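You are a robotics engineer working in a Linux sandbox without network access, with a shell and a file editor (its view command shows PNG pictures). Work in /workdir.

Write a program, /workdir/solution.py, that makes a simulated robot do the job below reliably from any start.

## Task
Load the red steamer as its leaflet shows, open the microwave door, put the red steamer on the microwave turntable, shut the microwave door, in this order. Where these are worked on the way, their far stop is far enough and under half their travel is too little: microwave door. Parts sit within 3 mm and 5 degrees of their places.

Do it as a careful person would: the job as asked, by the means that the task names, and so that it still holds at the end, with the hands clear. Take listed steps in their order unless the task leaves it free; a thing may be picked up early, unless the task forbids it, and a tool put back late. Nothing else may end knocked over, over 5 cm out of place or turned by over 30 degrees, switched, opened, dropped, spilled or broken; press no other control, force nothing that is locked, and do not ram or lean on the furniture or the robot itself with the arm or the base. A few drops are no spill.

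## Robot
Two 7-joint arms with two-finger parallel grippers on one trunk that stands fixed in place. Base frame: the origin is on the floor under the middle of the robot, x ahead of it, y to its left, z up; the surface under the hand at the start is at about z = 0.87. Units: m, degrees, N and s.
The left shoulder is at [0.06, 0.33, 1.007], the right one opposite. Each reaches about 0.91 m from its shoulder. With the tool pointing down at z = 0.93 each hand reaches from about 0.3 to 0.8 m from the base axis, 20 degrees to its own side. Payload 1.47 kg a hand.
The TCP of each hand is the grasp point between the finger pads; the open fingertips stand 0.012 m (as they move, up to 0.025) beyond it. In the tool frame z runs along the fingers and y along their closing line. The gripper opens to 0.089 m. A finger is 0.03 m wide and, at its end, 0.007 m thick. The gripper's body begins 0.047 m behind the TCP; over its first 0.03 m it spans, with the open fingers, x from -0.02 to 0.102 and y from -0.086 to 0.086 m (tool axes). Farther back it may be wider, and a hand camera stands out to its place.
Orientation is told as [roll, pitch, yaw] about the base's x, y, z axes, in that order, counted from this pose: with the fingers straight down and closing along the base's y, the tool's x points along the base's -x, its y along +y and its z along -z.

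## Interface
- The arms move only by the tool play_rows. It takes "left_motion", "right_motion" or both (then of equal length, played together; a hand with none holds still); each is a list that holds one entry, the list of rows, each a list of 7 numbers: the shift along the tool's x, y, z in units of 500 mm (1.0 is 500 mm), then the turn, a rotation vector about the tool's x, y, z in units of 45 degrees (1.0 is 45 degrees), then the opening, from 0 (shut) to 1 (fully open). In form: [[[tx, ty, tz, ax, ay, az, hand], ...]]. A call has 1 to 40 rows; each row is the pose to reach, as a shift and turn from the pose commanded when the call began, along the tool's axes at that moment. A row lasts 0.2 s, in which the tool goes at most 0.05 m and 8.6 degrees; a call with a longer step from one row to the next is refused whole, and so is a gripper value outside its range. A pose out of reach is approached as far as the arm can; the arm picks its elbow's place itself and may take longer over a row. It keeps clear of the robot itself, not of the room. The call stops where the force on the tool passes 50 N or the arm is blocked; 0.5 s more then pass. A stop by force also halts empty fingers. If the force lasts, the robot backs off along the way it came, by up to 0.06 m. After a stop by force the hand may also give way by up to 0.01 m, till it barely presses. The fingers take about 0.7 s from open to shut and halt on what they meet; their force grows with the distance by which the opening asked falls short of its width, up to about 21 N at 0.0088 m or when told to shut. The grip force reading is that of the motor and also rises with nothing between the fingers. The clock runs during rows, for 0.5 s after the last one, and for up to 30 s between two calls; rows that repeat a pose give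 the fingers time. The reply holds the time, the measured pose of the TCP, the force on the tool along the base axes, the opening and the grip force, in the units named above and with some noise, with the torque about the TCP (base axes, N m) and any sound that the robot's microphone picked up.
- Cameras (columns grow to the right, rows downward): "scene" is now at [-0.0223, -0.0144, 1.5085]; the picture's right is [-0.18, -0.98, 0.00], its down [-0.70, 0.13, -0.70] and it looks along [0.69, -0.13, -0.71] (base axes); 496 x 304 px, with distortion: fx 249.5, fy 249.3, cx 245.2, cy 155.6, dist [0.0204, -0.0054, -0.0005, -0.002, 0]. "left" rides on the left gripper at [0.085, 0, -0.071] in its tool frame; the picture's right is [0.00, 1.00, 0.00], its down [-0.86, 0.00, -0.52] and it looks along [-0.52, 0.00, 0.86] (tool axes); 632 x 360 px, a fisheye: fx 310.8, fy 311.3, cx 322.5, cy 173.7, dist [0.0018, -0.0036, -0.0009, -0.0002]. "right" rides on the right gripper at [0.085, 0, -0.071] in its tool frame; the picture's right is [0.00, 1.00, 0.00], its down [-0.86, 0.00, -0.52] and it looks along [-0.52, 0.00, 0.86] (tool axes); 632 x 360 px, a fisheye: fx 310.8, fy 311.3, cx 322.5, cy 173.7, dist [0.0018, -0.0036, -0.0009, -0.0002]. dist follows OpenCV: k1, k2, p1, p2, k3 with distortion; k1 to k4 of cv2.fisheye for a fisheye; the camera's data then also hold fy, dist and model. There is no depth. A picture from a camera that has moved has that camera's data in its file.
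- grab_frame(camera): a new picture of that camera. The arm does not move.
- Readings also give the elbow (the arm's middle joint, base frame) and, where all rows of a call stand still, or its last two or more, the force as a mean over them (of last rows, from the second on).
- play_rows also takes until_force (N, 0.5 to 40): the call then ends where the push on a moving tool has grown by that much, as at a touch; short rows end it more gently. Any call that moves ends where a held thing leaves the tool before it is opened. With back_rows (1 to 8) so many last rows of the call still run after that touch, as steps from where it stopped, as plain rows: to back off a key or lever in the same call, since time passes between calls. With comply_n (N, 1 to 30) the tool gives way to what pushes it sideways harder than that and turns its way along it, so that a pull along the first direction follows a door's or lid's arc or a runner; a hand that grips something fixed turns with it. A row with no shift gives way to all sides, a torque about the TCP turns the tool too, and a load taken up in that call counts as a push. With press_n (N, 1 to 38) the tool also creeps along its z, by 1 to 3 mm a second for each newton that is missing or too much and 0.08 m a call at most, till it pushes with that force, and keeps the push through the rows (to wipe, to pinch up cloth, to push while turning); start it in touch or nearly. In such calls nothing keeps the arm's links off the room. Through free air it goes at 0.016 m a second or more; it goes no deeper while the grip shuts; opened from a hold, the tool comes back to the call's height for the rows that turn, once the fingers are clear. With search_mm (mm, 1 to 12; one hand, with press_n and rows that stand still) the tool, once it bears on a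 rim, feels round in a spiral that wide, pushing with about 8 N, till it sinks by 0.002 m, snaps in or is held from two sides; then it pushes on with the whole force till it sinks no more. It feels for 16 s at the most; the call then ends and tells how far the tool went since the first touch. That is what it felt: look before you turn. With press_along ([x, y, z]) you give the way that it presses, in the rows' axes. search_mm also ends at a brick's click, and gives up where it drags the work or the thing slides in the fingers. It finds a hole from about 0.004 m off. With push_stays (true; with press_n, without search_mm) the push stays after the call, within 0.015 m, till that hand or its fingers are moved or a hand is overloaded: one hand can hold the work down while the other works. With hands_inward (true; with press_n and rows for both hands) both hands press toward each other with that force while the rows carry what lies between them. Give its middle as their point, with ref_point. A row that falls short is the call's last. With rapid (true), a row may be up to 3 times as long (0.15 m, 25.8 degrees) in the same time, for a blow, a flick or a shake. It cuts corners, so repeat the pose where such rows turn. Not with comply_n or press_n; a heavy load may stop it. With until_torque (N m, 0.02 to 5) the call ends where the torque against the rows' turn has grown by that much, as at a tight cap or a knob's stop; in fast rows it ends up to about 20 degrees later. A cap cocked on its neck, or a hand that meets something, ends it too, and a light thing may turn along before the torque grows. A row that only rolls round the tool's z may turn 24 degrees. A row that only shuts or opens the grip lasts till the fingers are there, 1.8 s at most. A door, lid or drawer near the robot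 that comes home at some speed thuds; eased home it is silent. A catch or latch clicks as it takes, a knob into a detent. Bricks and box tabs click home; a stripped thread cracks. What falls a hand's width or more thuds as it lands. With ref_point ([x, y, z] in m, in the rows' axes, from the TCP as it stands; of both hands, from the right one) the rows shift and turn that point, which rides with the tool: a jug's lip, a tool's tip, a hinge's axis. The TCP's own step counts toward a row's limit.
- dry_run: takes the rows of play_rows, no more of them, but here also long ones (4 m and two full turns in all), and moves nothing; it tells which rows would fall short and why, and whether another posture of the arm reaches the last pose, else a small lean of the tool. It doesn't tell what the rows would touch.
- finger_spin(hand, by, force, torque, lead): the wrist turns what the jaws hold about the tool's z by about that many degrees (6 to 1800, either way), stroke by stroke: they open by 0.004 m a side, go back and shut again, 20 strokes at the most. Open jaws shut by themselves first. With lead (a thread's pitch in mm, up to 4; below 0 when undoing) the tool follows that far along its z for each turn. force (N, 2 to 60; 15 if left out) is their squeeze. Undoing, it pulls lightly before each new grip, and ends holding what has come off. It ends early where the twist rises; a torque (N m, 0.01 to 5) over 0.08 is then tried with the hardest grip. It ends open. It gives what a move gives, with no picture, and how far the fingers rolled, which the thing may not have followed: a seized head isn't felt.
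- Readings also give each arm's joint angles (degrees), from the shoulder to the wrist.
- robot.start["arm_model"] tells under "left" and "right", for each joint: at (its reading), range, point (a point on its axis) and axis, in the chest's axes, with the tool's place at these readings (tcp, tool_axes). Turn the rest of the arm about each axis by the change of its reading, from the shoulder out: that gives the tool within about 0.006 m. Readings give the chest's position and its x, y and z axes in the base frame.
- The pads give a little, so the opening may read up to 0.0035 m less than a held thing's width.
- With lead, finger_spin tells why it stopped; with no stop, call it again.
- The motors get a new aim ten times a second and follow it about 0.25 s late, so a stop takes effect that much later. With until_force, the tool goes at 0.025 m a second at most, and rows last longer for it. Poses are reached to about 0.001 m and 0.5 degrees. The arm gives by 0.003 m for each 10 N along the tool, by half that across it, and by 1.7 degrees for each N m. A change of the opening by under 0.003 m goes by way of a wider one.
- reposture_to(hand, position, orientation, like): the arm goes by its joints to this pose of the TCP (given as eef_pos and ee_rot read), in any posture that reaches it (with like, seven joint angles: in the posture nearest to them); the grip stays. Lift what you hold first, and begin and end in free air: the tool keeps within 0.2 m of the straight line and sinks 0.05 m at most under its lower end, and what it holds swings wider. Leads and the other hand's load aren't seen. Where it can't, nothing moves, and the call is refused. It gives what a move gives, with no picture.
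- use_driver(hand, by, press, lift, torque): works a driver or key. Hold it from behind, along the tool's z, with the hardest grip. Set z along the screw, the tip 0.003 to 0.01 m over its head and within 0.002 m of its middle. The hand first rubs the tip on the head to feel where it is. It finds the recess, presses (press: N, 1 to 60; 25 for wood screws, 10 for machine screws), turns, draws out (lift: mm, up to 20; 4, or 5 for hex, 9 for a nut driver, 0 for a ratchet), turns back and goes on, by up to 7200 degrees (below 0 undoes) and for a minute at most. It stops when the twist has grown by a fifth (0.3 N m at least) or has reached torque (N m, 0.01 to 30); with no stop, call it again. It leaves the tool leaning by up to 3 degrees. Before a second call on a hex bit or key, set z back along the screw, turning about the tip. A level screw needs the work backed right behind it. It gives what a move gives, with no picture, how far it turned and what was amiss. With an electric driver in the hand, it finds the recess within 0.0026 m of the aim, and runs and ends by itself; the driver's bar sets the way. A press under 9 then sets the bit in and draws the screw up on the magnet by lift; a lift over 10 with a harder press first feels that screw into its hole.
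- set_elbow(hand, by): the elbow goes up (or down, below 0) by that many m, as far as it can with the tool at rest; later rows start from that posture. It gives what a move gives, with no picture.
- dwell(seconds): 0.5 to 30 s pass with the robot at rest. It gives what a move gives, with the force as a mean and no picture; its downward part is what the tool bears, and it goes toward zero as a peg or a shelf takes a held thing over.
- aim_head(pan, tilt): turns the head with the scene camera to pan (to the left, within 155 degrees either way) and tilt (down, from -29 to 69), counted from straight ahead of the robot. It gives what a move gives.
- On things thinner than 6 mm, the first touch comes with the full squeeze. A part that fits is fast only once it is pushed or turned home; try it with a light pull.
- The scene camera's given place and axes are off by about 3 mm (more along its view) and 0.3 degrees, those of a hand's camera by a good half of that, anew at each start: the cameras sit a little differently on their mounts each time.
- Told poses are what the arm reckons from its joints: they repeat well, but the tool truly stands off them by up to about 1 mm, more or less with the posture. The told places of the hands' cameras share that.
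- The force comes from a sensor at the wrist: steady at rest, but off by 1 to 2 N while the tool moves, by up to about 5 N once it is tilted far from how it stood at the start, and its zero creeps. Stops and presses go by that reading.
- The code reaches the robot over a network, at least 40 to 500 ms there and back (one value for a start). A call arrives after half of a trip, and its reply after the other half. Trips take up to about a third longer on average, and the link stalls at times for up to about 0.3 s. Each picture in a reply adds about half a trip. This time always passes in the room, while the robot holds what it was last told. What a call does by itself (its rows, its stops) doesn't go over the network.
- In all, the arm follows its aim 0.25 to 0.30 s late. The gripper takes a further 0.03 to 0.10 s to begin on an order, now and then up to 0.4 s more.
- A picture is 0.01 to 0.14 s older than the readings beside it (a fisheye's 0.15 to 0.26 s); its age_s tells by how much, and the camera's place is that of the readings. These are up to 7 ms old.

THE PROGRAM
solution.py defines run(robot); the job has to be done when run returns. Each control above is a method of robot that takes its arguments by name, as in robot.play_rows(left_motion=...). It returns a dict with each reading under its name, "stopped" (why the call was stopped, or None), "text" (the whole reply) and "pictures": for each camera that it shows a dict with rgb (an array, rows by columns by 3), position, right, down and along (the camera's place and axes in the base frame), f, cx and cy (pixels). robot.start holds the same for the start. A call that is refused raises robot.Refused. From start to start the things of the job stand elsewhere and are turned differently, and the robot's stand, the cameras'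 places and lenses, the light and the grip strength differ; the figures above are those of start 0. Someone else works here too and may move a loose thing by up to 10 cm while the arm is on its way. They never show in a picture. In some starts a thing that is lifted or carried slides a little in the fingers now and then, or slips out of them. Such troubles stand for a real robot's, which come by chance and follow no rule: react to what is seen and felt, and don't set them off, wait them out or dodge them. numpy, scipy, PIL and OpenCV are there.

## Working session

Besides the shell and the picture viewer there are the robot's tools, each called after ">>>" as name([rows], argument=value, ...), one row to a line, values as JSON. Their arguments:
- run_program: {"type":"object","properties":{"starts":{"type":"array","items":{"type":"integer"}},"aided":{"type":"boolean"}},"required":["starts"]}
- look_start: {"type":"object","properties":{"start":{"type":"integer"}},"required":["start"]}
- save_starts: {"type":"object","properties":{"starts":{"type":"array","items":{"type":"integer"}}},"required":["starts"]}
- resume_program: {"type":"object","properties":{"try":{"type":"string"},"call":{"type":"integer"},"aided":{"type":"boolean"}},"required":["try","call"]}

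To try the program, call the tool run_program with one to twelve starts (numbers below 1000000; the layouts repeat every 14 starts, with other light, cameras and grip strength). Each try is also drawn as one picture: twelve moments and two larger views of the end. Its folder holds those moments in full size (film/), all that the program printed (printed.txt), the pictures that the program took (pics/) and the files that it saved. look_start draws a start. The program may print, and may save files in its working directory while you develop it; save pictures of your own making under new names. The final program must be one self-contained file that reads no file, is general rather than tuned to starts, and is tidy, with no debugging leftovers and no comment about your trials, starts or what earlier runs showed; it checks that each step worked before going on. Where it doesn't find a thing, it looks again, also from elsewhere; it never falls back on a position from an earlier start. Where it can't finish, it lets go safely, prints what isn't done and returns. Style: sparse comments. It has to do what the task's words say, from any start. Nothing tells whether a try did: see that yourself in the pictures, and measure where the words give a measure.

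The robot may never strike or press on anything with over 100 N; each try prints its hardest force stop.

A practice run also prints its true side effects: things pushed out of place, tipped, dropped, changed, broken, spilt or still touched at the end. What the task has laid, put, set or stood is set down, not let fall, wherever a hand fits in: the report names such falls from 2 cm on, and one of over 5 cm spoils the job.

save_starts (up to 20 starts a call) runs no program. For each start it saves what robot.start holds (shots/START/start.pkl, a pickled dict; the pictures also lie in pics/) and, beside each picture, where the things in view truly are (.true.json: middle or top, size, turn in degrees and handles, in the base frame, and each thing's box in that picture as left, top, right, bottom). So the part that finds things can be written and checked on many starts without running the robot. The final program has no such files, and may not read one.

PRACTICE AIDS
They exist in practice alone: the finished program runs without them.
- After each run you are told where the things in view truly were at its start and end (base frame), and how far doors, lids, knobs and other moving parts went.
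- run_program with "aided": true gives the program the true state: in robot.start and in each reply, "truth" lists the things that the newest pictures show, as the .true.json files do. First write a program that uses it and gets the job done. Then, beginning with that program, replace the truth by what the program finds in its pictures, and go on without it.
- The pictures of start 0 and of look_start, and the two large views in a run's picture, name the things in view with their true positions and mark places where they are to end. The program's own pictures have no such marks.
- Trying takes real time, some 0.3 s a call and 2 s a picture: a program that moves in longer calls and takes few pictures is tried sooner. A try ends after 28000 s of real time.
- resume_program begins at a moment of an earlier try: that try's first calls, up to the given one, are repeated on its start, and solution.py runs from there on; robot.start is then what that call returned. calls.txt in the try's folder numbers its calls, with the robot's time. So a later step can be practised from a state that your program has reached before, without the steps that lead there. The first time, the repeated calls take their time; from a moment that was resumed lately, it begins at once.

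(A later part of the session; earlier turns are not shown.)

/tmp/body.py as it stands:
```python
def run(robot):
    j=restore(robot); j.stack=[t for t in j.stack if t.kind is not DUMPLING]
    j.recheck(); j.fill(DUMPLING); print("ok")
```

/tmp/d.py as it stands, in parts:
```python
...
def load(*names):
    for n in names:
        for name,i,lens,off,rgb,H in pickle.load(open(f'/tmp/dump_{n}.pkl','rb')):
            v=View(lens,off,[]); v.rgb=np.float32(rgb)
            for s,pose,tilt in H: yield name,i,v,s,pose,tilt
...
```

```bash
cd /workdir && sed -n 285,535p src/c_task.py
```

```text
        raise Trouble("the views of the base don't agree")

    def is_loose(self, thing):
        """Whether a thing stands on the working part of the counter, apart from the stack."""
        zones, under, above = self.room()[:len(ZONES)], *(np.array([[*thing.middle[:2], z, 0]]) for z in (0.5, COUNTER + 0.04))
        return clearance(under, zones[:2]) < 0 < clearance(above, zones[2:]) and not any(map(thing.overlaps, self.stack[:1]))

    def survey(self, around=0):
        views = [self.look(self.point(x, y, COUNTER), 0.31, around) for x, y in SURVEY]
        kinds = [kind for kind in (BASE, GREEN, WHITE, LID) if all(layer.kind is not kind for layer in self.stack)]
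        squares = surest(spot(kinds, views, self.point(-0.2, -0.6, 0), (0.3, 0.55), COUNTER + 0.002, 0.28))
        rounds = surest(spot(ROUNDS, views, self.point(-0.09, -0.27, 0), (0.35, 0.35), COUNTER + 0.002, 0.34))
        self.loose = [t for t in squares + rounds if self.is_loose(t) and not any(t is not s and t.overlaps(s) for s in squares)]

    def examine(self, thing, around):
        """Looks closely where a thing was; gives the thing as it is now, with the picture."""
        kind, centre = thing.kind, thing.middle
        view = self.look(centre + kind.height / 2 * UP, 0.17 if kind.solids else 0.21, around)
        self.loose.remove(thing)
        kinds, half, guesses = (ROUNDS, 0.14, []) if kind.solids else ([kind], 0.2, [thing])
        seen = [t for t in locate(kinds, view, centre, half, COUNTER + 0.002, guesses) if self.is_loose(t)]
        self.loose = seen + [t for t in self.loose if not any(t.overlaps(s) and t.radius < 2 * s.radius for s in seen)]
        return next((t for t in seen if t.kind is kind and norm(t.middle - centre) < 0.03), None), view

    def find(self, kind):
        for around in (0, -50, 50):
            for _ in range(8):
                known = [t for t in self.loose if t.kind is kind]
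                if not known:
                    break
                thing, view = self.examine(known[0], around)
                if thing:
                    return thing, view
            self.survey(around)
        raise Trouble(f"no {kind.name} is found")

    def recheck(self):
        """Looks at the stack's top layer, wherever the stack is now; gives the picture."""
        layer = self.top
        for distance, around in ((0.2, 0), (0.3, 0), (0.2, -60), (0.2, 60)):
            view = self.look(layer.pose[0] + layer.kind.height * UP, distance, around)
            for seen in locate([layer.kind], view, layer.pose[0], 0.22, layer.pose[0][2], [layer]):
                shift = at(seen.pose[0] - layer.pose[0], 0)
                R = turn(wrap(seen.yaw - layer.yaw, 360 if layer.kind is BASE else 90) * UP)
                motion = compose((layer.pose[0] + shift, R @ layer.pose[1]), inverse(layer.pose))
                for thing in self.stack:
                    thing.pose = compose(motion, thing.pose)
                if norm(shift) < 0.02 and distance < 0.25:
                    return view
        raise Trouble(f"the {layer.kind.name} is not seen on the stack")

    # ------------------------------------------------------------ picking and placing

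    def choose(self, thing, places):
        """The hold that suits both the thing's place and one of the new places, with the tool's poses there."""
        arm, kind, blocks = self.right, thing.kind, self.room([thing])
        blocks[:2] = [b - 0.008 * np.eye(8)[2] for b in blocks[:2]]

        def ranked(poses, hold, spare, enough):
            tools = [compose(twin, hold) for pose in poses for twin in twins(kind, pose)]
            tools = [(p, R) for p, R in tools if abs(R[2, 1]) < 0.12 and R[2, 2] < -0.4]
            gaps = np.min([hand_gaps([backed(tool, by) for tool in tools], kind.width + spare, blocks) for by in (0, 0.03, 0.06)], 0) if tools else []
            twists = [abs(wrap(heading(R[:, 1]) + 90 - heading(p - arm.chain.shoulder))) for p, R in tools]
            return sorted(((min(gap, enough) - 1e-5 * twist, tool) for gap, twist, tool in zip(gaps, twists, tools) if gap > 0.001),
                          key=lambda option: -option[0])

        def reachable(options):
            for merit, tool in options[:16]:
                for ease, _ in arm.plan([backed(tool, 0.06), tool, raised(tool, 0.075)]):
                    return merit + 0.3 * min(ease - 0.08, 0), tool
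            return -1, None

        best = -0.5, None
        for cost, hold in holds(kind, thing.upright):
            grasps, releases = ranked([thing.pose], hold, 0.014, 0.008), ranked(places, hold, 0.006, 0.008)
            if grasps and releases and grasps[0][0] + releases[0][0] - cost > best[0]:
                (first, grasp), (second, release) = reachable(grasps), reachable(releases)
                if first + second - cost > best[0]:
                    best = first + second - cost, (grasp, release)
        return best[1]

    def pick(self, thing, view, grasp):
        """Takes a thing after a last look; tells whether it is in the hand."""
        arm, kind, model = self.right, thing.kind, edge_model(thing.kind)
        arm.grip(kind.width + 0.014)
        arm.travel(backed(grasp, 0.06), grasp, raised(grasp, 0.075))
        arm.settle(*backed(grasp, 0.06))
        near, hold = self.view("right"), compose(inverse(thing.pose), grasp)
        pose = fit(model, thing.pose, [view, near], 0.003, 0, (0.003, 0.002), swell=0.0002)[0]
        share = fit(model, pose, [near], 0, 0, (0.002,), contrast=1.5 if TINT[kind] else 4.5)[1]
        if share < (0.42 if kind.solids else 0.55) or norm((pose[0] - thing.pose[0])[:2]) > 0.003:
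            return False
        thing.pose, grasp = pose, compose(pose, hold)
        arm.touch(grasp[0], 4, 0.004)
        if norm(arm.p - grasp[0]) < 0.003 and arm.settle(*grasp):
            arm.grip(kind.squeeze)
            if self.holding(kind) and arm.squeeze > 0.3:
                self.held, self.grasp, arm.load = thing, grasp, moved(thing.balls(), *inverse(hold))
                return True
        arm.grip(kind.width + 0.014)
        arm.move(*backed(grasp, 0.06), step=0.012)
        return False

    def holding(self, kind):
        """What the opening tells. It can't tell of a dumpling, which the next look into the basket accounts for."""
        return kind is DUMPLING or max(0.001, kind.width - 0.004) < self.right.width < kind.width + 0.004

    def lower(self, release):
        """Brings the held thing down till it stands, which is early if it has slid in the fingers; tells whether it does."""
        arm, p, soft = self.right, release[0], self.held.kind is DUMPLING
        arm.settle(at(p, arm.p[2]), release[1])
        force, beyond = (3.5, 0.002) if soft else (6, 0.006)
        met = arm.touch(p + 0.014 * UP, force, 0.004) or arm.touch(p - beyond * UP, force)
        return (met or soft) and arm.p[2] < p[2] + 0.022 and self.holding(self.held.kind)

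    def insert(self, release):
        """Feels for the hollow that takes the held thing. A high touch all round means that it has slid in the fingers."""
        arm, (p, R) = self.right, release
        deep = p[2] + 0.0025
        for nudge in [0 * UP, *(0.002 * unit(np.array([0, 120, 240, 60, 180, 300])))]:
            arm.sounds = ""
            if not self.lower((p + nudge, R)):
                return False
            if "snap" in arm.sounds or arm.p[2] < deep:
                return True
            if not nudge.any():
                deep = max(deep, arm.p[2] - 0.002)
            arm.move(arm.p + 0.007 * UP)
        return self.lower(release) and (self.held.kind is not PLUG or arm.p[2] < p[2] + 0.009)

    def still_there(self, layer, lookout):
        if norm(self.right.p - lookout[0]) > 0.01:
            self.right.move(*lookout, step=0.02)
        return fit(edge_model(layer.kind), layer.pose, [self.view("right")], 0.001, 0, (0.003, 0.002))[1] > 0.5

    def low_ways(self, goal):
        """Ways to a pose that keep low and over the counter, so that what slips out stays within reach."""
        arm, beside = self.right, self.top.middle + self.site[1] @ (0.03, 0.125, 0)
        if (norm((arm.p - self.top.middle)[:2]) < HALF) == (norm((goal[0] - self.top.middle)[:2]) < HALF):
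            return [[goal], [(goal[0], arm.R), goal]]
        return [[(at(beside, arm.p[2]), R), (at(beside, goal[0][2]), goal[1]), goal] for R in (goal[1], arm.R)]

    def put(self, release, support=None):
        """Sets the held thing down, after a look past it to see that the layer which is to bear it is still there."""
        arm, kind = self.right, self.held.kind
        above = raised(release, 0.075)
        asides = [0.1 * self.site[1][:, 0], -0.06 * at(above[1][:, 0], 0)] if support and not kind.solids else [0]
        lookouts = [(above[0] + aside, above[1]) for aside in asides]
        onward = above, release, backed(release, 0.06)
        arm.move(*raised(arm.pose, 0.07), step=0.012)
        there = kind is DUMPLING and self.stack and any(arm.glide(way, onward) for way in self.low_ways(above))
        if self.holding(kind) and not there:
            arm.travel(*lookouts, *onward)
        if not self.holding(kind) or (support and not any(self.still_there(support, lookout) for lookout in lookouts)):
            return False
        if not (arm.move(*above, step=0.02) and arm.move(*raised(release, 0.06 if kind in (CORN, DUMPLING) else 0.035))):
            return False
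        return self.insert(release) if support and kind in (CORN, PLUG) else self.lower(release)

    def put_back(self):
        if self.holding(self.held.kind):
            self.put(self.grasp)
        self.let_go()

    def let_go(self):
        arm = self.right
        arm.grip(self.held.kind.width + 0.006)
        arm.move(*backed(arm.pose, 0.06), step=0.008)
        self.held, arm.load = None, EMPTY

    def transfer(self, thing, view, places, support=None):
        """Moves a thing to one of the places; tells whether it was set down there."""
        choice = self.choose(thing, places)
        direct = choice is not None
        for spare in self.spare_places(thing):
            choice = choice or self.choose(thing, spare)
        if not choice:
            raise Trouble(f"the hand can't get at the {thing.kind.name}")
        grasp, release = choice
        if not self.pick(thing, view, grasp):
            return False
        if not self.put(release, support if direct else None):
            self.put_back()
            return False
        thing.pose = compose(release, compose(inverse(self.grasp), thing.pose))
        self.let_go()
        return direct

    def spare_places(self, thing):
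        """Poses on the free counter before the microwave from which a thing is easy to take: upright ones, then lying ones."""
        blocks = self.room([thing])[2:]
        spots = [self.point(-0.11, y, COUNTER) for y in (-0.08, -0.04, 0, 0.04)]
        p = max(spots, key=lambda p: min(clearance(np.array([[*p, 0]]), blocks), 0.1))
        lying = [turn(a * UP) @ turn(90 * unit(90)) for a in range(0, 360, 30) if thing.kind.solids]
        lying = [(p + thing.radius * UP - R[:, 2] * thing.kind.height / 2, R) for R in lying if abs(R[0, 2]) < 0.1]
        return [(p, np.eye(3))], lying

    # ------------------------------------------------------------ loading

    def clear_site(self, gap):
        """Moves aside small things that stand too close to the stack's site."""
        for _ in range(6):
            close = [t for t in self.loose if t.kind.solids and np.abs((t.middle - self.site[0]) @ self.site[1]).max() < HALF + t.radius + gap]
            if not close:
                return
            thing, view = self.examine(close[0], 0)
            if thing:
                self.transfer(thing, view, [])

    def on_site(self, base, tolerance):
        return norm((base.pose[0] - self.site[0])[:2]) < tolerance and norm(base.pose[1][:2, 0] - self.site[1][:2, 0]) * HALF < tolerance

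    def place_base(self):
        self.clear_site(0.01)
        for _ in range(7):
            base, view = self.find(BASE)
            if self.on_site(base, 0.004):
                base.pose = at(base.pose[0], COUNTER), turn(base.yaw * UP)
                self.loose.remove(base)
                self.stack.append(base)
                return
            self.transfer(base, view, [self.site])
        raise Trouble("the base doesn't stay at the counter's edge")

    def sits(self, thing, place):
        """Looks whether a square part lies level and low on the stack; gives that and the last picture."""
        for around in (0, -60, 60):
            view = self.look(thing.pose[0] + thing.kind.height * UP, 0.2, around)
            for seen in locate([thing.kind], view, thing.pose[0], 0.2, thing.pose[0][2], [thing]):
                p, R = thing.pose = seen.pose
                if abs(p[2] - place[0][2]) + HALF * norm(R[:2, 2]) < 0.003:
                    thing.pose = at(p, place[0][2]), turn(thing.yaw * UP)
                    return True, view
        return False, view

    def add_layer(self, kind):
        for _ in range(7):
            if self.top.kind is BASE and not self.on_site(self.top, 0.008):
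                self.loose.append(self.stack.pop())
                self.place_base()
            self.clear_site(0.055)
            thing, view = self.find(kind)
            self.homes[kind], place = thing.pose, nest(self.top)
            if self.transfer(thing, view, [place], self.top):
                for next_place in (place, self.homes[kind]):
                    seated, view = self.sits(thing, place)
                    if seated:
                        self.loose.remove(thing)
                        self.stack.append(thing)
                        return
                    self.transfer(thing, view, [next_place])
```

```bash
cd /workdir; cat dev/mk.py; cat dev/wrap.py; ls runs | tail -30
```

```text
"""mk.py RUN LOGIDX body.py -> dev/exp.py: restore(robot) rebuilds the job's state at that call"""
exec(open('/workdir/dev/rp.py').read())
r=Run(sys.argv[1]); I=int(sys.argv[2]); j=prep(r,True)
v=r.view(r.find('measure_edge')[-1]); j.look=lambda *a:v; j.measure_edge()
W=[]
for i in range(I,-1,-1):
    if isinstance(r.log[i][3],str): continue
    for t in r.true(i):
        same=[w for w in W if w.kind is t.kind]
        if len(same)<(4 if t.kind in (CORN,DUMPLING) else 1) and all(norm(w.middle-t.middle)>.02 for w in same) and norm(t.middle-r.state(i).right.p)>.05: W.append(t)
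K={BASE:'BASE',GREEN:'GREEN',WHITE:'WHITE',LID:'LID',CORN:'CORN',DUMPLING:'DUMPLING',PLUG:'PLUG'}
L=lambda T:'['+', '.join(f'Thing({K[t.kind]},(np.array({t.pose[0].tolist()}),turn({t.yaw}*UP)))' for t in sorted(T,key=lambda t:t.pose[0][2]))+']'
on=[t for t in W if norm((t.middle-j.site[0])[:2])<.06]
open('/workdir/dev/exp.py','w').write(f'''

def restore(robot):
    j=Job(robot); j.oven=(np.array({j.oven[0].tolist()}),np.array({j.oven[1].tolist()})); j.site=(np.array({j.site[0].tolist()}),np.array({j.site[1].tolist()}))
    j.offsets['right'][:]={j.offsets['right'].tolist()}; j.stack={L(on)}; j.loose={L([t for t in W if t not in on])}
    return j
'''+open(sys.argv[3]).read()+open('/workdir/dev/wrap.py').read()); print(j.site[0],heading(j.site[1][:,0]),[t.kind.name for t in on],len(W))


import pickle, time, sys, traceback
class Logged:
    def __init__(s, robot):
        s._r=robot; s.start=robot.start; s.Refused=robot.Refused; s.log=[]
    def __getattr__(s, name):
        def call(**kw):
            where=[f.name for f in traceback.extract_stack()[:-1] if f.filename==call.__code__.co_filename and f.name[0]!="<" and f.name!="run"]
            try: r=getattr(s._r,name)(**kw)
            except s.Refused as e: s.log.append((name,where,kw,str(e))); raise
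            s.log.append((name,where,kw,{k:({c:{a:b for a,b in p.items() if a!="rgb"} for c,p in v.items()} if k=="pictures" else v) for k,v in r.items()}))
            return r
        return call
_run=run
def run(robot):
    L=Logged(robot); t=time.process_time()
    try: _run(L)
    except Exception: print(traceback.format_exc()[-500:])
    finally: pickle.dump((dict(robot.start),L.log),open("log.pkl","wb"))
045_start192
046_start169
047_start193
047_start194
047_start195
047_start196
047_start197
047_start198
047_start199
047_start200
047_start203
047_start205
047_start207
047_start208
048_start171
048_start191
048_start196
048_start203
049_start211
049_start212
049_start213
049_start214
049_start215
049_start216
049_start217
049_start218
049_start219
049_start220
049_start221
049_start222
```

```bash
cd /workdir; ls runs | grep -E "^02[234]_"; ls runs/022_*; python3 - <<'E'
import pickle,glob
for f in sorted(glob.glob('runs/02[234]_*/g.pkl')):
    g=pickle.load(open(f,'rb'))
    print(f,type(g),len(g))
    print(str(g)[:700])
E
ls dev; grep -n "DUMPLING =\|CORN =\|PLUG =\|Kind" src/b_vision.py
```

```text
022_start1
022_start12
022_start9
023_start1
023_start12
023_start14
023_start3
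024_start1
024_start12
024_start3
runs/022_start1:
calls.txt
film
film.png
g.pkl
pics
printed.txt
solution.py

runs/022_start12:
calls.txt
film
film.png
g.pkl
pics
printed.txt
solution.py

runs/022_start9:
calls.txt
film
film.png
g.pkl
pics
printed.txt
solution.py
runs/022_start1/g.pkl <class 'dict'> 4
{'A': [[(31.2, 2.8, 26.2, False)], [(31.2, 2.1, 1.9, False)], [(31.2, 3.2, 1.3, False)], [(31.2, 2.9, 1.2, False)], [(31.7, 1.5, 1.9, False)], [(31.7, 2.7, 1.2, False)], [(31.2, 2.2, 1.5, False)], [(31.2, 2.7, 1.3, False)], [(31.2, 2.7, 1.3, False)], [(31.2, 3.0, 1.2, False)], [(30.7, 3.5, 1.5, False)], [(31.7, 2.6, 1.3, False)], [(31.7, 2.3, 1.5, False)], [(31.2, 2.4, 1.5, False)], [(31.2, 2.1, 1.3, False)], [(31.2, 2.5, 1.4, False)], [(31.2, 3.2, 1.2, False)], [(30.7, 3.0, 1.8, False)], [(31.7, 2.2, 1.3, False)], [(31.7, 2.6, 1.5, False)], [(31.7, 2.4, 1.4, False)], [(31.2, 3.0, 1.4, False)], [(31.2, 2.6, 1.5, False)], [(31.2, 2.6, 1.2, False)], [(31.2, 2.1, 1.2, False)], [(31.2, 2.9, 1.7,
runs/022_start12/g.pkl <class 'dict'> 4
{'A': [[(31.2, 1.6, 22.9, True)], [(30.4, 1.8, 1.2, False)], [(30.8, 1.7, 1.0, False)], [(30.4, 1.9, 1.2, False)], [(30.8, 1.4, 1.3, False)], [(30.4, 2.1, 1.0, False)], [(31.2, 1.8, 1.1, False)], [(30.4, 1.9, 1.2, False)], [(30.8, 2.1, 1.0, False)], [(30.4, 2.5, 1.0, False)], [(31.2, 1.5, 1.1, False)], [(30.4, 2.9, 1.0, False)], [(30.8, 1.4, 1.0, False)], [(30.4, 2.3, 1.1, False)], [(30.8, 1.5, 1.0, False)], [(34.0, 0.0, 1.8, True)], [(30.0, 2.0, 1.2, False)], [(30.8, 2.2, 1.7, True)], [(29.6, 1.7, 1.2, False)], [(30.0, 2.5, 1.1, False)], [(30.0, 1.2, 1.2, False)], [(30.0, 2.6, 1.1, False)], [(30.8, 0.9, 1.7, True)], [(30.8, 1.6, 1.7, True)], [(31.2, 0.9, 1.8, True)], [(30.0, 2.0, 1.0, False
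runs/022_start9/g.pkl <class 'dict'> 4
{'A': [[(32.0, 2.2, 22.1, False)], [(31.6, 2.6, 1.0, False)], [(31.6, 2.3, 1.0, False)], [(31.6, 2.3, 1.0, False)], [(32.0, 2.6, 1.0, False)], [(32.0, 2.9, 1.0, False)], [(32.0, 2.0, 1.0, False)], [(32.0, 1.6, 1.0, False)], [(32.0, 1.7, 1.0, False)], [(31.6, 3.1, 1.0, False)], [(31.6, 3.1, 1.0, False)], [(31.6, 2.4, 1.0, False)], [(32.0, 2.1, 1.0, False)], [(32.0, 1.8, 1.0, False)], [(32.0, 3.0, 1.0, False)], [(32.0, 2.5, 1.0, False)], [(32.0, 2.0, 1.0, False)], [(32.0, 1.8, 1.0, False)], [(31.6, 2.7, 1.0, False)], [(31.6, 2.4, 1.0, False)], [(31.6, 2.6, 1.0, False)], [(32.0, 3.0, 1.0, False)], [(32.0, 2.7, 1.0, False)], [(32.0, 2.6, 1.0, False)], [(32.0, 1.7, 1.0, False)], [(32.0, 2.4, 1.2,
runs/023_start1/g.pkl <class 'dict'> 4
{'A': [[(30.4, 3.2, 25.3, False)], [(30.4, 3.1, 1.5, False)], [(30.7, 3.4, 1.2, False)], [(30.7, 2.9, 1.3, False)], [(30.7, 2.6, 1.3, False)], [(30.7, 2.8, 1.3, False)], [(30.7, 2.8, 1.3, False)], [(30.7, 2.9, 1.3, False)], [(30.7, 3.0, 1.3, False)], [(30.7, 2.8, 1.3, False)], [(30.7, 3.1, 1.3, False)], [(30.7, 3.3, 1.2, False)], [(30.7, 2.9, 1.5, False)], [(30.7, 3.2, 1.4, False)], [(30.7, 2.8, 1.3, False)], [(30.7, 2.8, 1.5, False)], [(30.7, 2.7, 1.4, False)], [(30.7, 2.6, 1.5, False)], [(30.7, 2.8, 1.3, False)], [(27.3, 0.1, 2.2, False)], [(30.4, 1.7, 1.2, False)], [(29.9, 2.1, 1.3, False)], [(30.4, 1.4, 1.9, False)], [(29.9, 2.1, 1.3, False)], [(29.9, 1.3, 1.9, False)], [(29.6, 7.0, 1.3,
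runs/023_start12/g.pkl <class 'dict'> 4
{'A': [[(30.0, 1.0, 23.9, True)], [(29.6, 1.3, 1.2, False)], [(30.0, 2.0, 1.2, False)], [(29.6, 2.0, 1.2, False)], [(30.0, 1.7, 1.0, False)], [(29.6, 2.0, 1.2, False)], [(30.0, 1.6, 1.0, False)], [(32.9, 0.1, 2.0, True)], [(28.9, 1.8, 1.2, False)], [(29.3, 2.8, 1.0, False)], [(28.9, 2.6, 1.2, False)], [(28.9, 2.0, 1.2, False)], [(28.9, 2.3, 1.2, False)], [(29.3, 1.9, 1.4, False)], [(28.9, 2.0, 1.2, False)], [(28.9, 2.4, 1.3, False)], [(29.3, 2.6, 1.1, False)], [(29.6, 1.8, 1.0, False)], [(29.3, 2.2, 1.0, False)], [(29.6, 1.9, 1.0, False)], [(29.3, 2.5, 1.0, False)], [(29.6, 1.7, 1.0, False)], [(29.3, 1.6, 1.0, False)], [(29.6, 1.6, 1.1, False)], [(29.6, 1.8, 1.8, True)], [(29.3, 1.9, 1.2, Fa
runs/023_start14/g.pkl <class 'dict'> 4
{'A': [[(31.3, 3.2, 24.0, True)], [(31.3, 2.6, 1.0, False)], [(30.8, 2.9, 1.1, False)], [(30.8, 2.9, 1.1, False)], [(30.5, 3.1, 1.1, False)], [(30.5, 3.2, 1.1, False)], [(30.5, 3.0, 1.1, False)], [(30.5, 2.8, 1.1, False)], [(30.5, 3.3, 1.1, False)], [(30.5, 3.1, 1.1, False)], [(44.0, 0.6, 1.6, False)], [(30.8, 2.7, 1.0, False)], [(30.8, 2.7, 1.0, False)], [(30.8, 3.7, 1.0, False)], [(30.5, 2.0, 1.0, False)], [(30.5, 3.3, 1.0, False)], [(26.7, 0.1, 1.6, False)], [(30.8, 2.5, 1.0, False)], [(30.5, 2.4, 1.0, False)], [(30.5, 3.2, 1.0, False)], [(30.8, 3.5, 1.9, True)], [(30.5, 2.4, 1.0, False)], [(30.5, 3.3, 1.0, False)], [(30.5, 4.4, 1.0, False)], [(30.5, 2.1, 1.6, False)], [(30.5, 2.6, 1.2, F
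runs/023_start3/g.pkl <class 'dict'> 4
{'A': [[(27.4, 19.6, 21.8, False)], [(29.2, 2.5, 1.4, False)], [(29.6, 2.2, 1.0, False)], [(30.3, 1.4, 1.0, False)], [(29.2, 1.7, 1.2, False)], [(29.2, 2.2, 1.2, False)], [(29.2, 1.8, 1.2, False)], [(29.2, 2.3, 1.2, False)], [(29.6, 2.9, 1.0, False)], [(30.0, 2.1, 1.0, False)], [(28.5, 16.8, 1.0, False)], [(30.0, 1.9, 1.0, False)], [(29.6, 2.1, 1.0, False)], [(30.0, 1.4, 1.0, False)], [(30.3, 1.4, 1.9, True)], [(29.2, 2.4, 1.2, False)], [(29.6, 2.8, 1.0, False)], [(30.0, 2.2, 1.0, False)], [(30.3, 1.8, 1.8, True)], [(29.2, 2.1, 1.2, False)], [(30.3, 1.0, 1.8, True)], [(30.0, 1.3, 1.0, False)], [(30.0, 1.0, 1.9, True)], [(29.2, 2.4, 1.2, False)], [(29.2, 2.2, 1.2, False)], [(29.2, 2.1, 1.2, F
runs/024_start1/g.pkl <class 'dict'> 4
{'A': [[(34.1, 0.9, 26.0, True), (34.1, 0.6, 1.4, False), (34.1, 0.3, 1.6, False)], [(29.9, 12.7, 1.3, False), (38.0, 1.1, 1.1, True), (34.1, 0.7, 1.5, False)], [(34.1, 0.4, 2.2, True), (34.1, 0.3, 1.4, False), (34.1, 0.2, 1.5, False)], [(29.9, 14.1, 1.2, False), (33.3, 0.3, 1.1, True), (33.5, 1.4, 1.4, False)], [(33.5, 0.1, 1.3, False), (33.5, 0.1, 1.5, False), (34.1, 1.0, 1.4, False)], [(33.5, 0.0, 1.3, False), (33.5, 0.4, 1.5, False), (34.1, 0.8, 1.5, False)], [(33.5, 0.5, 1.3, False), (33.5, 0.2, 1.5, False), (34.1, 0.8, 1.5, False)], [(33.5, 0.4, 1.2, False), (33.5, 0.2, 1.6, False), (34.1, 0.7, 1.5, False)], [(33.5, 0.2, 1.2, False), (33.5, 0.2, 1.5, False), (34.1, 0.9, 1.5, False)], [
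runs/024_start12/g.pkl <class 'dict'> 4
{'A': [[(34.4, 0.4, 24.8, True), (34.0, 0.6, 1.2, False), (34.0, 1.0, 1.2, False)], [(33.6, 1.1, 1.0, False), (33.6, 0.1, 1.2, False), (33.6, 0.5, 1.2, False)], [(33.6, 1.0, 1.0, False), (33.6, 0.6, 1.2, False), (33.6, 0.5, 1.2, False)], [(33.6, 0.6, 1.7, True), (33.6, 1.4, 1.2, False), (33.6, 0.7, 1.3, False)], [(33.6, 0.9, 1.0, False), (33.6, 0.7, 1.3, False), (33.6, 0.2, 1.2, False)], [(33.6, 0.8, 1.0, False), (33.6, 0.3, 1.3, False), (33.6, 0.5, 1.2, False)], [(34.0, 0.4, 1.1, False), (34.0, 0.1, 1.2, False), (34.0, 0.4, 1.2, False)], [(34.0, 0.5, 1.7, True), (34.0, 0.1, 1.2, False), (34.0, 0.5, 1.2, False)], [(34.0, 0.5, 1.7, True), (34.4, 0.3, 1.2, False), (34.0, 0.7, 1.3, False)], [(3
runs/024_start3/g.pkl <class 'dict'> 4
{'A': [[(33.7, 0.2, 23.2, True), (33.7, 0.9, 1.2, False), (33.7, 0.2, 1.4, False)], [(30.7, 18.9, 0.9, False), (35.5, 0.1, 0.9, True), (33.7, 1.1, 1.1, False)], [(33.7, 0.9, 1.0, False), (33.7, 0.1, 1.2, False), (33.7, 0.3, 1.1, False)], [(33.7, 1.4, 1.0, False), (33.7, 0.1, 1.2, False), (33.7, 0.7, 1.2, False)], [(33.7, 1.7, 1.0, False), (33.7, 0.8, 1.2, False), (33.7, 0.6, 1.2, False)], [(35.5, 0.1, 1.8, True), (33.7, 0.2, 1.2, False), (33.7, 0.9, 1.2, False)], [(33.7, 1.0, 1.1, False), (33.7, 0.8, 1.2, False), (33.7, 0.4, 1.2, False)], [(33.7, 1.2, 1.0, False), (33.7, 0.5, 1.2, False), (33.7, 0.7, 1.2, False)], [(33.7, 0.9, 1.0, False), (33.7, 1.3, 1.2, False), (33.7, 0.3, 1.2, False)], [
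base.py
baskets.py
build.sh
cal144.py
cal145.py
carry.py
dbg.py
dh.py
dump.py
e1.py
e10.py
e11.py
e12.py
e13.py
e14.py
e15.py
e16.py
e17.py
e18.py
e19.py
e2.py
e3.py
e4.py
e5.py
e6.py
e7.py
e8.py
e9.py
ed.py
ev.py
exp.py
fake.py
final.py
final_045.py
final_049.py
flip.py
g.py
gl.py
lay.py
ld.py
loss.py
meas.py
mism.py
mk.py
mont.py
moves.py
mv.py
pickerr.py
place.py
putchk.py
reg.py
rp.py
seatv.py
sig.py
sim.py
sim2.py
sim3.py
sim4.py
slide.py
src_040
src_047
story.py
t.py
t2.py
t3.py
t4.py
t5.py
tr.py
v
ver
vis.py
vt.py
wheel.py
wrap.py
13:Kind = namedtuple("Kind", "name height width squeeze tips solids")
14:BASE = Kind("red base", 0.03, 0.003, 0, 0.009, ())
15:GREEN = Kind("green basket", 0.05, 0.003, 0, 0.021, ())
16:WHITE = Kind("white basket", 0.05, 0.003, 0, 0.021, ())
17:LID = Kind("lid", 0.008, 0.038, 0, 0.0125, ())
18:CORN = Kind("corn", 0.032, 0.04, 0.034, 0.008, (((0.0204, 0), (0.0204, 0.032)),))
19:DUMPLING = Kind("dumpling", 0.03, 0.035, 0.032, 0.0042, (
21:PLUG = Kind("vent plug", 0.026, 0.0255, 0, 0.0135, (
```

```bash
cd /workdir && for r in 022_start1 023_start1 024_start1; do echo == $r; awk '/^def run\(robot\)/{c++} c>=2' runs/$r/solution.py | head -40 | grep -n "A\b\|'A'\|\"A\"" | head -5; done; python3 - <<'E'
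import pickle,glob,numpy as np
for f in sorted(glob.glob('runs/02[234]_*/g.pkl')):
    g=pickle.load(open(f,'rb'))
    for k,v in g.items():
        F=np.array([[s[1] for s in t] for t in v]); W=np.array([[s[0] for s in t] for t in v])
        print(f[5:16],k,len(v),'medW',np.median(W,0),'medF',np.median(F,0),'max',F.max(0),'n>6',(F>6).sum(0))
E
```

```text
== 022_start1
3:    j=Job(robot); j.find_microwave(); j.park(j.left); A=j.right
8:        t=g.t; r=robot.play_rows(right_motion=[[[0]*6+[x/1000/SPAN] for x in w]]); g.t=r['time_s']; A.read(r)
11:    S={'A':[[30.5]],'B':[[37],[30.5]],'C':[[46,42.9,39.8,36.7,33.6,30.5]],'D':[[38.5],[34.5],[30.5]]}
13:        gr=j.choose(t,[t.pose])[0]; A.travel(backed(gr,.06),gr); A.opening=.049; A.settle(*backed(gr,.06)); A.settle(*gr,step=.01)
16:        A.move(*backed(gr,.06))
== 023_start1
3:    j=Job(robot); j.find_microwave(); j.park(j.left); A=j.right
8:        t=g.t; r=robot.play_rows(right_motion=[[[0]*6+[x/1000/SPAN] for x in w]]); g.t=r['time_s']; A.read(r)
11:    S={'A':[[29.5]],'B':[[28.5]],'C':[[27.5]],'D':[[26]]}
13:        gr=j.choose(t,[t.pose])[0]; A.travel(backed(gr,.06),gr); A.opening=.049; A.settle(*backed(gr,.06)); A.settle(*gr,step=.01)
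16:        A.move(*backed(gr,.06))
== 024_start1
3:    j=Job(robot); j.find_microwave(); j.park(j.left); A=j.right
8:        t=g.t; r=robot.play_rows(right_motion=[[[0,0,-z*2,0,0,0]+[x/1000/SPAN] for x in w]]); g.t=r['time_s']; A.read(r)
11:    S={'A':[[33.5]],'B':[[32.8]],'C':[[32.1]],'D':[[31.4]]}
13:        gr=j.choose(t,[t.pose])[0]; A.travel(backed(gr,.06),gr); A.opening=.049; A.settle(*backed(gr,.06)); A.settle(*gr,step=.01)
17:        A.move(*backed(gr,.06))
022_start1/ A 30 medW [31.2] medF [2.6] max [3.6] n>6 [0]
022_start1/ B 30 medW [36.9 31.2] medF [0.  2.5] max [ 0.2 15.6] n>6 [0 1]
022_start1/ C 30 medW [30.7] medF [1.4] max [14.6] n>6 [4]
022_start1/ D 30 medW [38.  34.3 30.7] medF [0.  0.3 2.8] max [0.2 2.1 4.2] n>6 [0 0 0]
022_start12 A 30 medW [30.4] medF [1.8] max [2.9] n>6 [0]
022_start12 B 30 medW [36.9 30. ] medF [0.1 1.7] max [0.2 3.2] n>6 [0 0]
022_start12 C 30 medW [30.4] medF [2.05] max [12.5] n>6 [1]
022_start12 D 30 medW [38.8 34.8 30.8] medF [0.1  0.1  1.95] max [ 0.2  1.1 21.5] n>6 [0 0 2]
022_start9/ A 30 medW [32.] medF [2.4] max [3.1] n>6 [0]
022_start9/ B 30 medW [36.9 32. ] medF [0.   2.35] max [0.2 2.9] n>6 [0 0]
022_start9/ C 30 medW [32.4] medF [3.1] max [3.8] n>6 [0]
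022_start9/ D 30 medW [38.4 35.2 31.6] medF [0.1 0.7 2.7] max [0.2 1.2 3.3] n>6 [0 0 0]
023_start1/ A 30 medW [30.7] medF [2.8] max [7.] n>6 [1]
023_start1/ B 30 medW [29.9] medF [3.9] max [4.7] n>6 [0]
023_start1/ C 30 medW [29.1] medF [4.6] max [5.3] n>6 [0]
023_start1/ D 30 medW [28.9] medF [7.5] max [8.5] n>6 [30]
023_start12 A 30 medW [29.3] medF [2.] max [2.8] n>6 [0]
023_start12 B 30 medW [28.6] medF [2.] max [15.4] n>6 [1]
023_start12 C 30 medW [27.9] medF [2.15] max [22.6] n>6 [4]
023_start12 D 30 medW [26.8] medF [3.25] max [23.2] n>6 [8]
023_start14 A 30 medW [30.5] medF [2.95] max [4.4] n>6 [0]
023_start14 B 30 medW [30.5] medF [4.25] max [5.2] n>6 [0]
023_start14 C 30 medW [29.7] medF [5.6] max [6.5] n>6 [4]
023_start14 D 30 medW [28.4] medF [6.3] max [7.3] n>6 [25]
023_start3/ A 30 medW [29.2] medF [2.1] max [19.6] n>6 [2]
023_start3/ B 30 medW [28.9] medF [2.3] max [6.9] n>6 [1]
023_start3/ C 30 medW [28.5] medF [3.15] max [24.1] n>6 [5]
023_start3/ D 30 medW [28.1] medF [6.2] max [10.4] n>6 [18]
024_start1/ A 30 medW [34.1 34.1 34.1] medF [0.1  0.1  0.75] max [14.1  1.1  1.4] n>6 [2 0 0]
024_start1/ B 30 medW [32.8 32.8 32.8] medF [0.65 0.4  0.55] max [18.   1.6  1.8] n>6 [1 0 0]
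024_start1/ C 30 medW [32.5 32.5 32.5] medF [1.55 1.2  1.4 ] max [14.9  2.2  2. ] n>6 [4 0 0]
024_start1/ D 30 medW [32.5 32.5 32.5] medF [2.4 1.7 1.8] max [18.1  2.5  2.7] n>6 [1 0 0]
024_start12 A 30 medW [33.6 33.8 33.6] medF [0.4  0.1  0.35] max [1.3 1.4 1.5] n>6 [0 0 0]
024_start12 B 30 medW [33.1 33.1 33.1] medF [0.85 0.7  0.7 ] max [18.4  1.6  1.7] n>6 [2 0 0]
024_start12 C 30 medW [31.5 31.5 31.5] medF [1.55 1.4  1.5 ] max [2.5 2.1 4.9] n>6 [0 0 0]
024_start12 D 30 medW [31.5 31.5 31.5] medF [2.1 1.6 1.7] max [8.1 2.7 2.7] n>6 [1 0 0]
024_start3/ A 30 medW [33.7 33.7 33.7] medF [1.   0.55 0.55] max [19.   1.3  1.4] n>6 [3 0 0]
024_start3/ B 30 medW [33.3 33.1 33.3] medF [1.45 0.9  0.8 ] max [17.2  2.   2.4] n>6 [3 0 0]
024_start3/ C 30 medW [32.2 32.6 32.6] medF [0.9 0.8 1. ] max [18.   1.8  2.6] n>6 [4 0 0]
024_start3/ D 30 medW [31.6 31.6 31.8] medF [1.7  1.3  1.15] max [19.5  3.8  4.3] n>6 [5 0 0]
```

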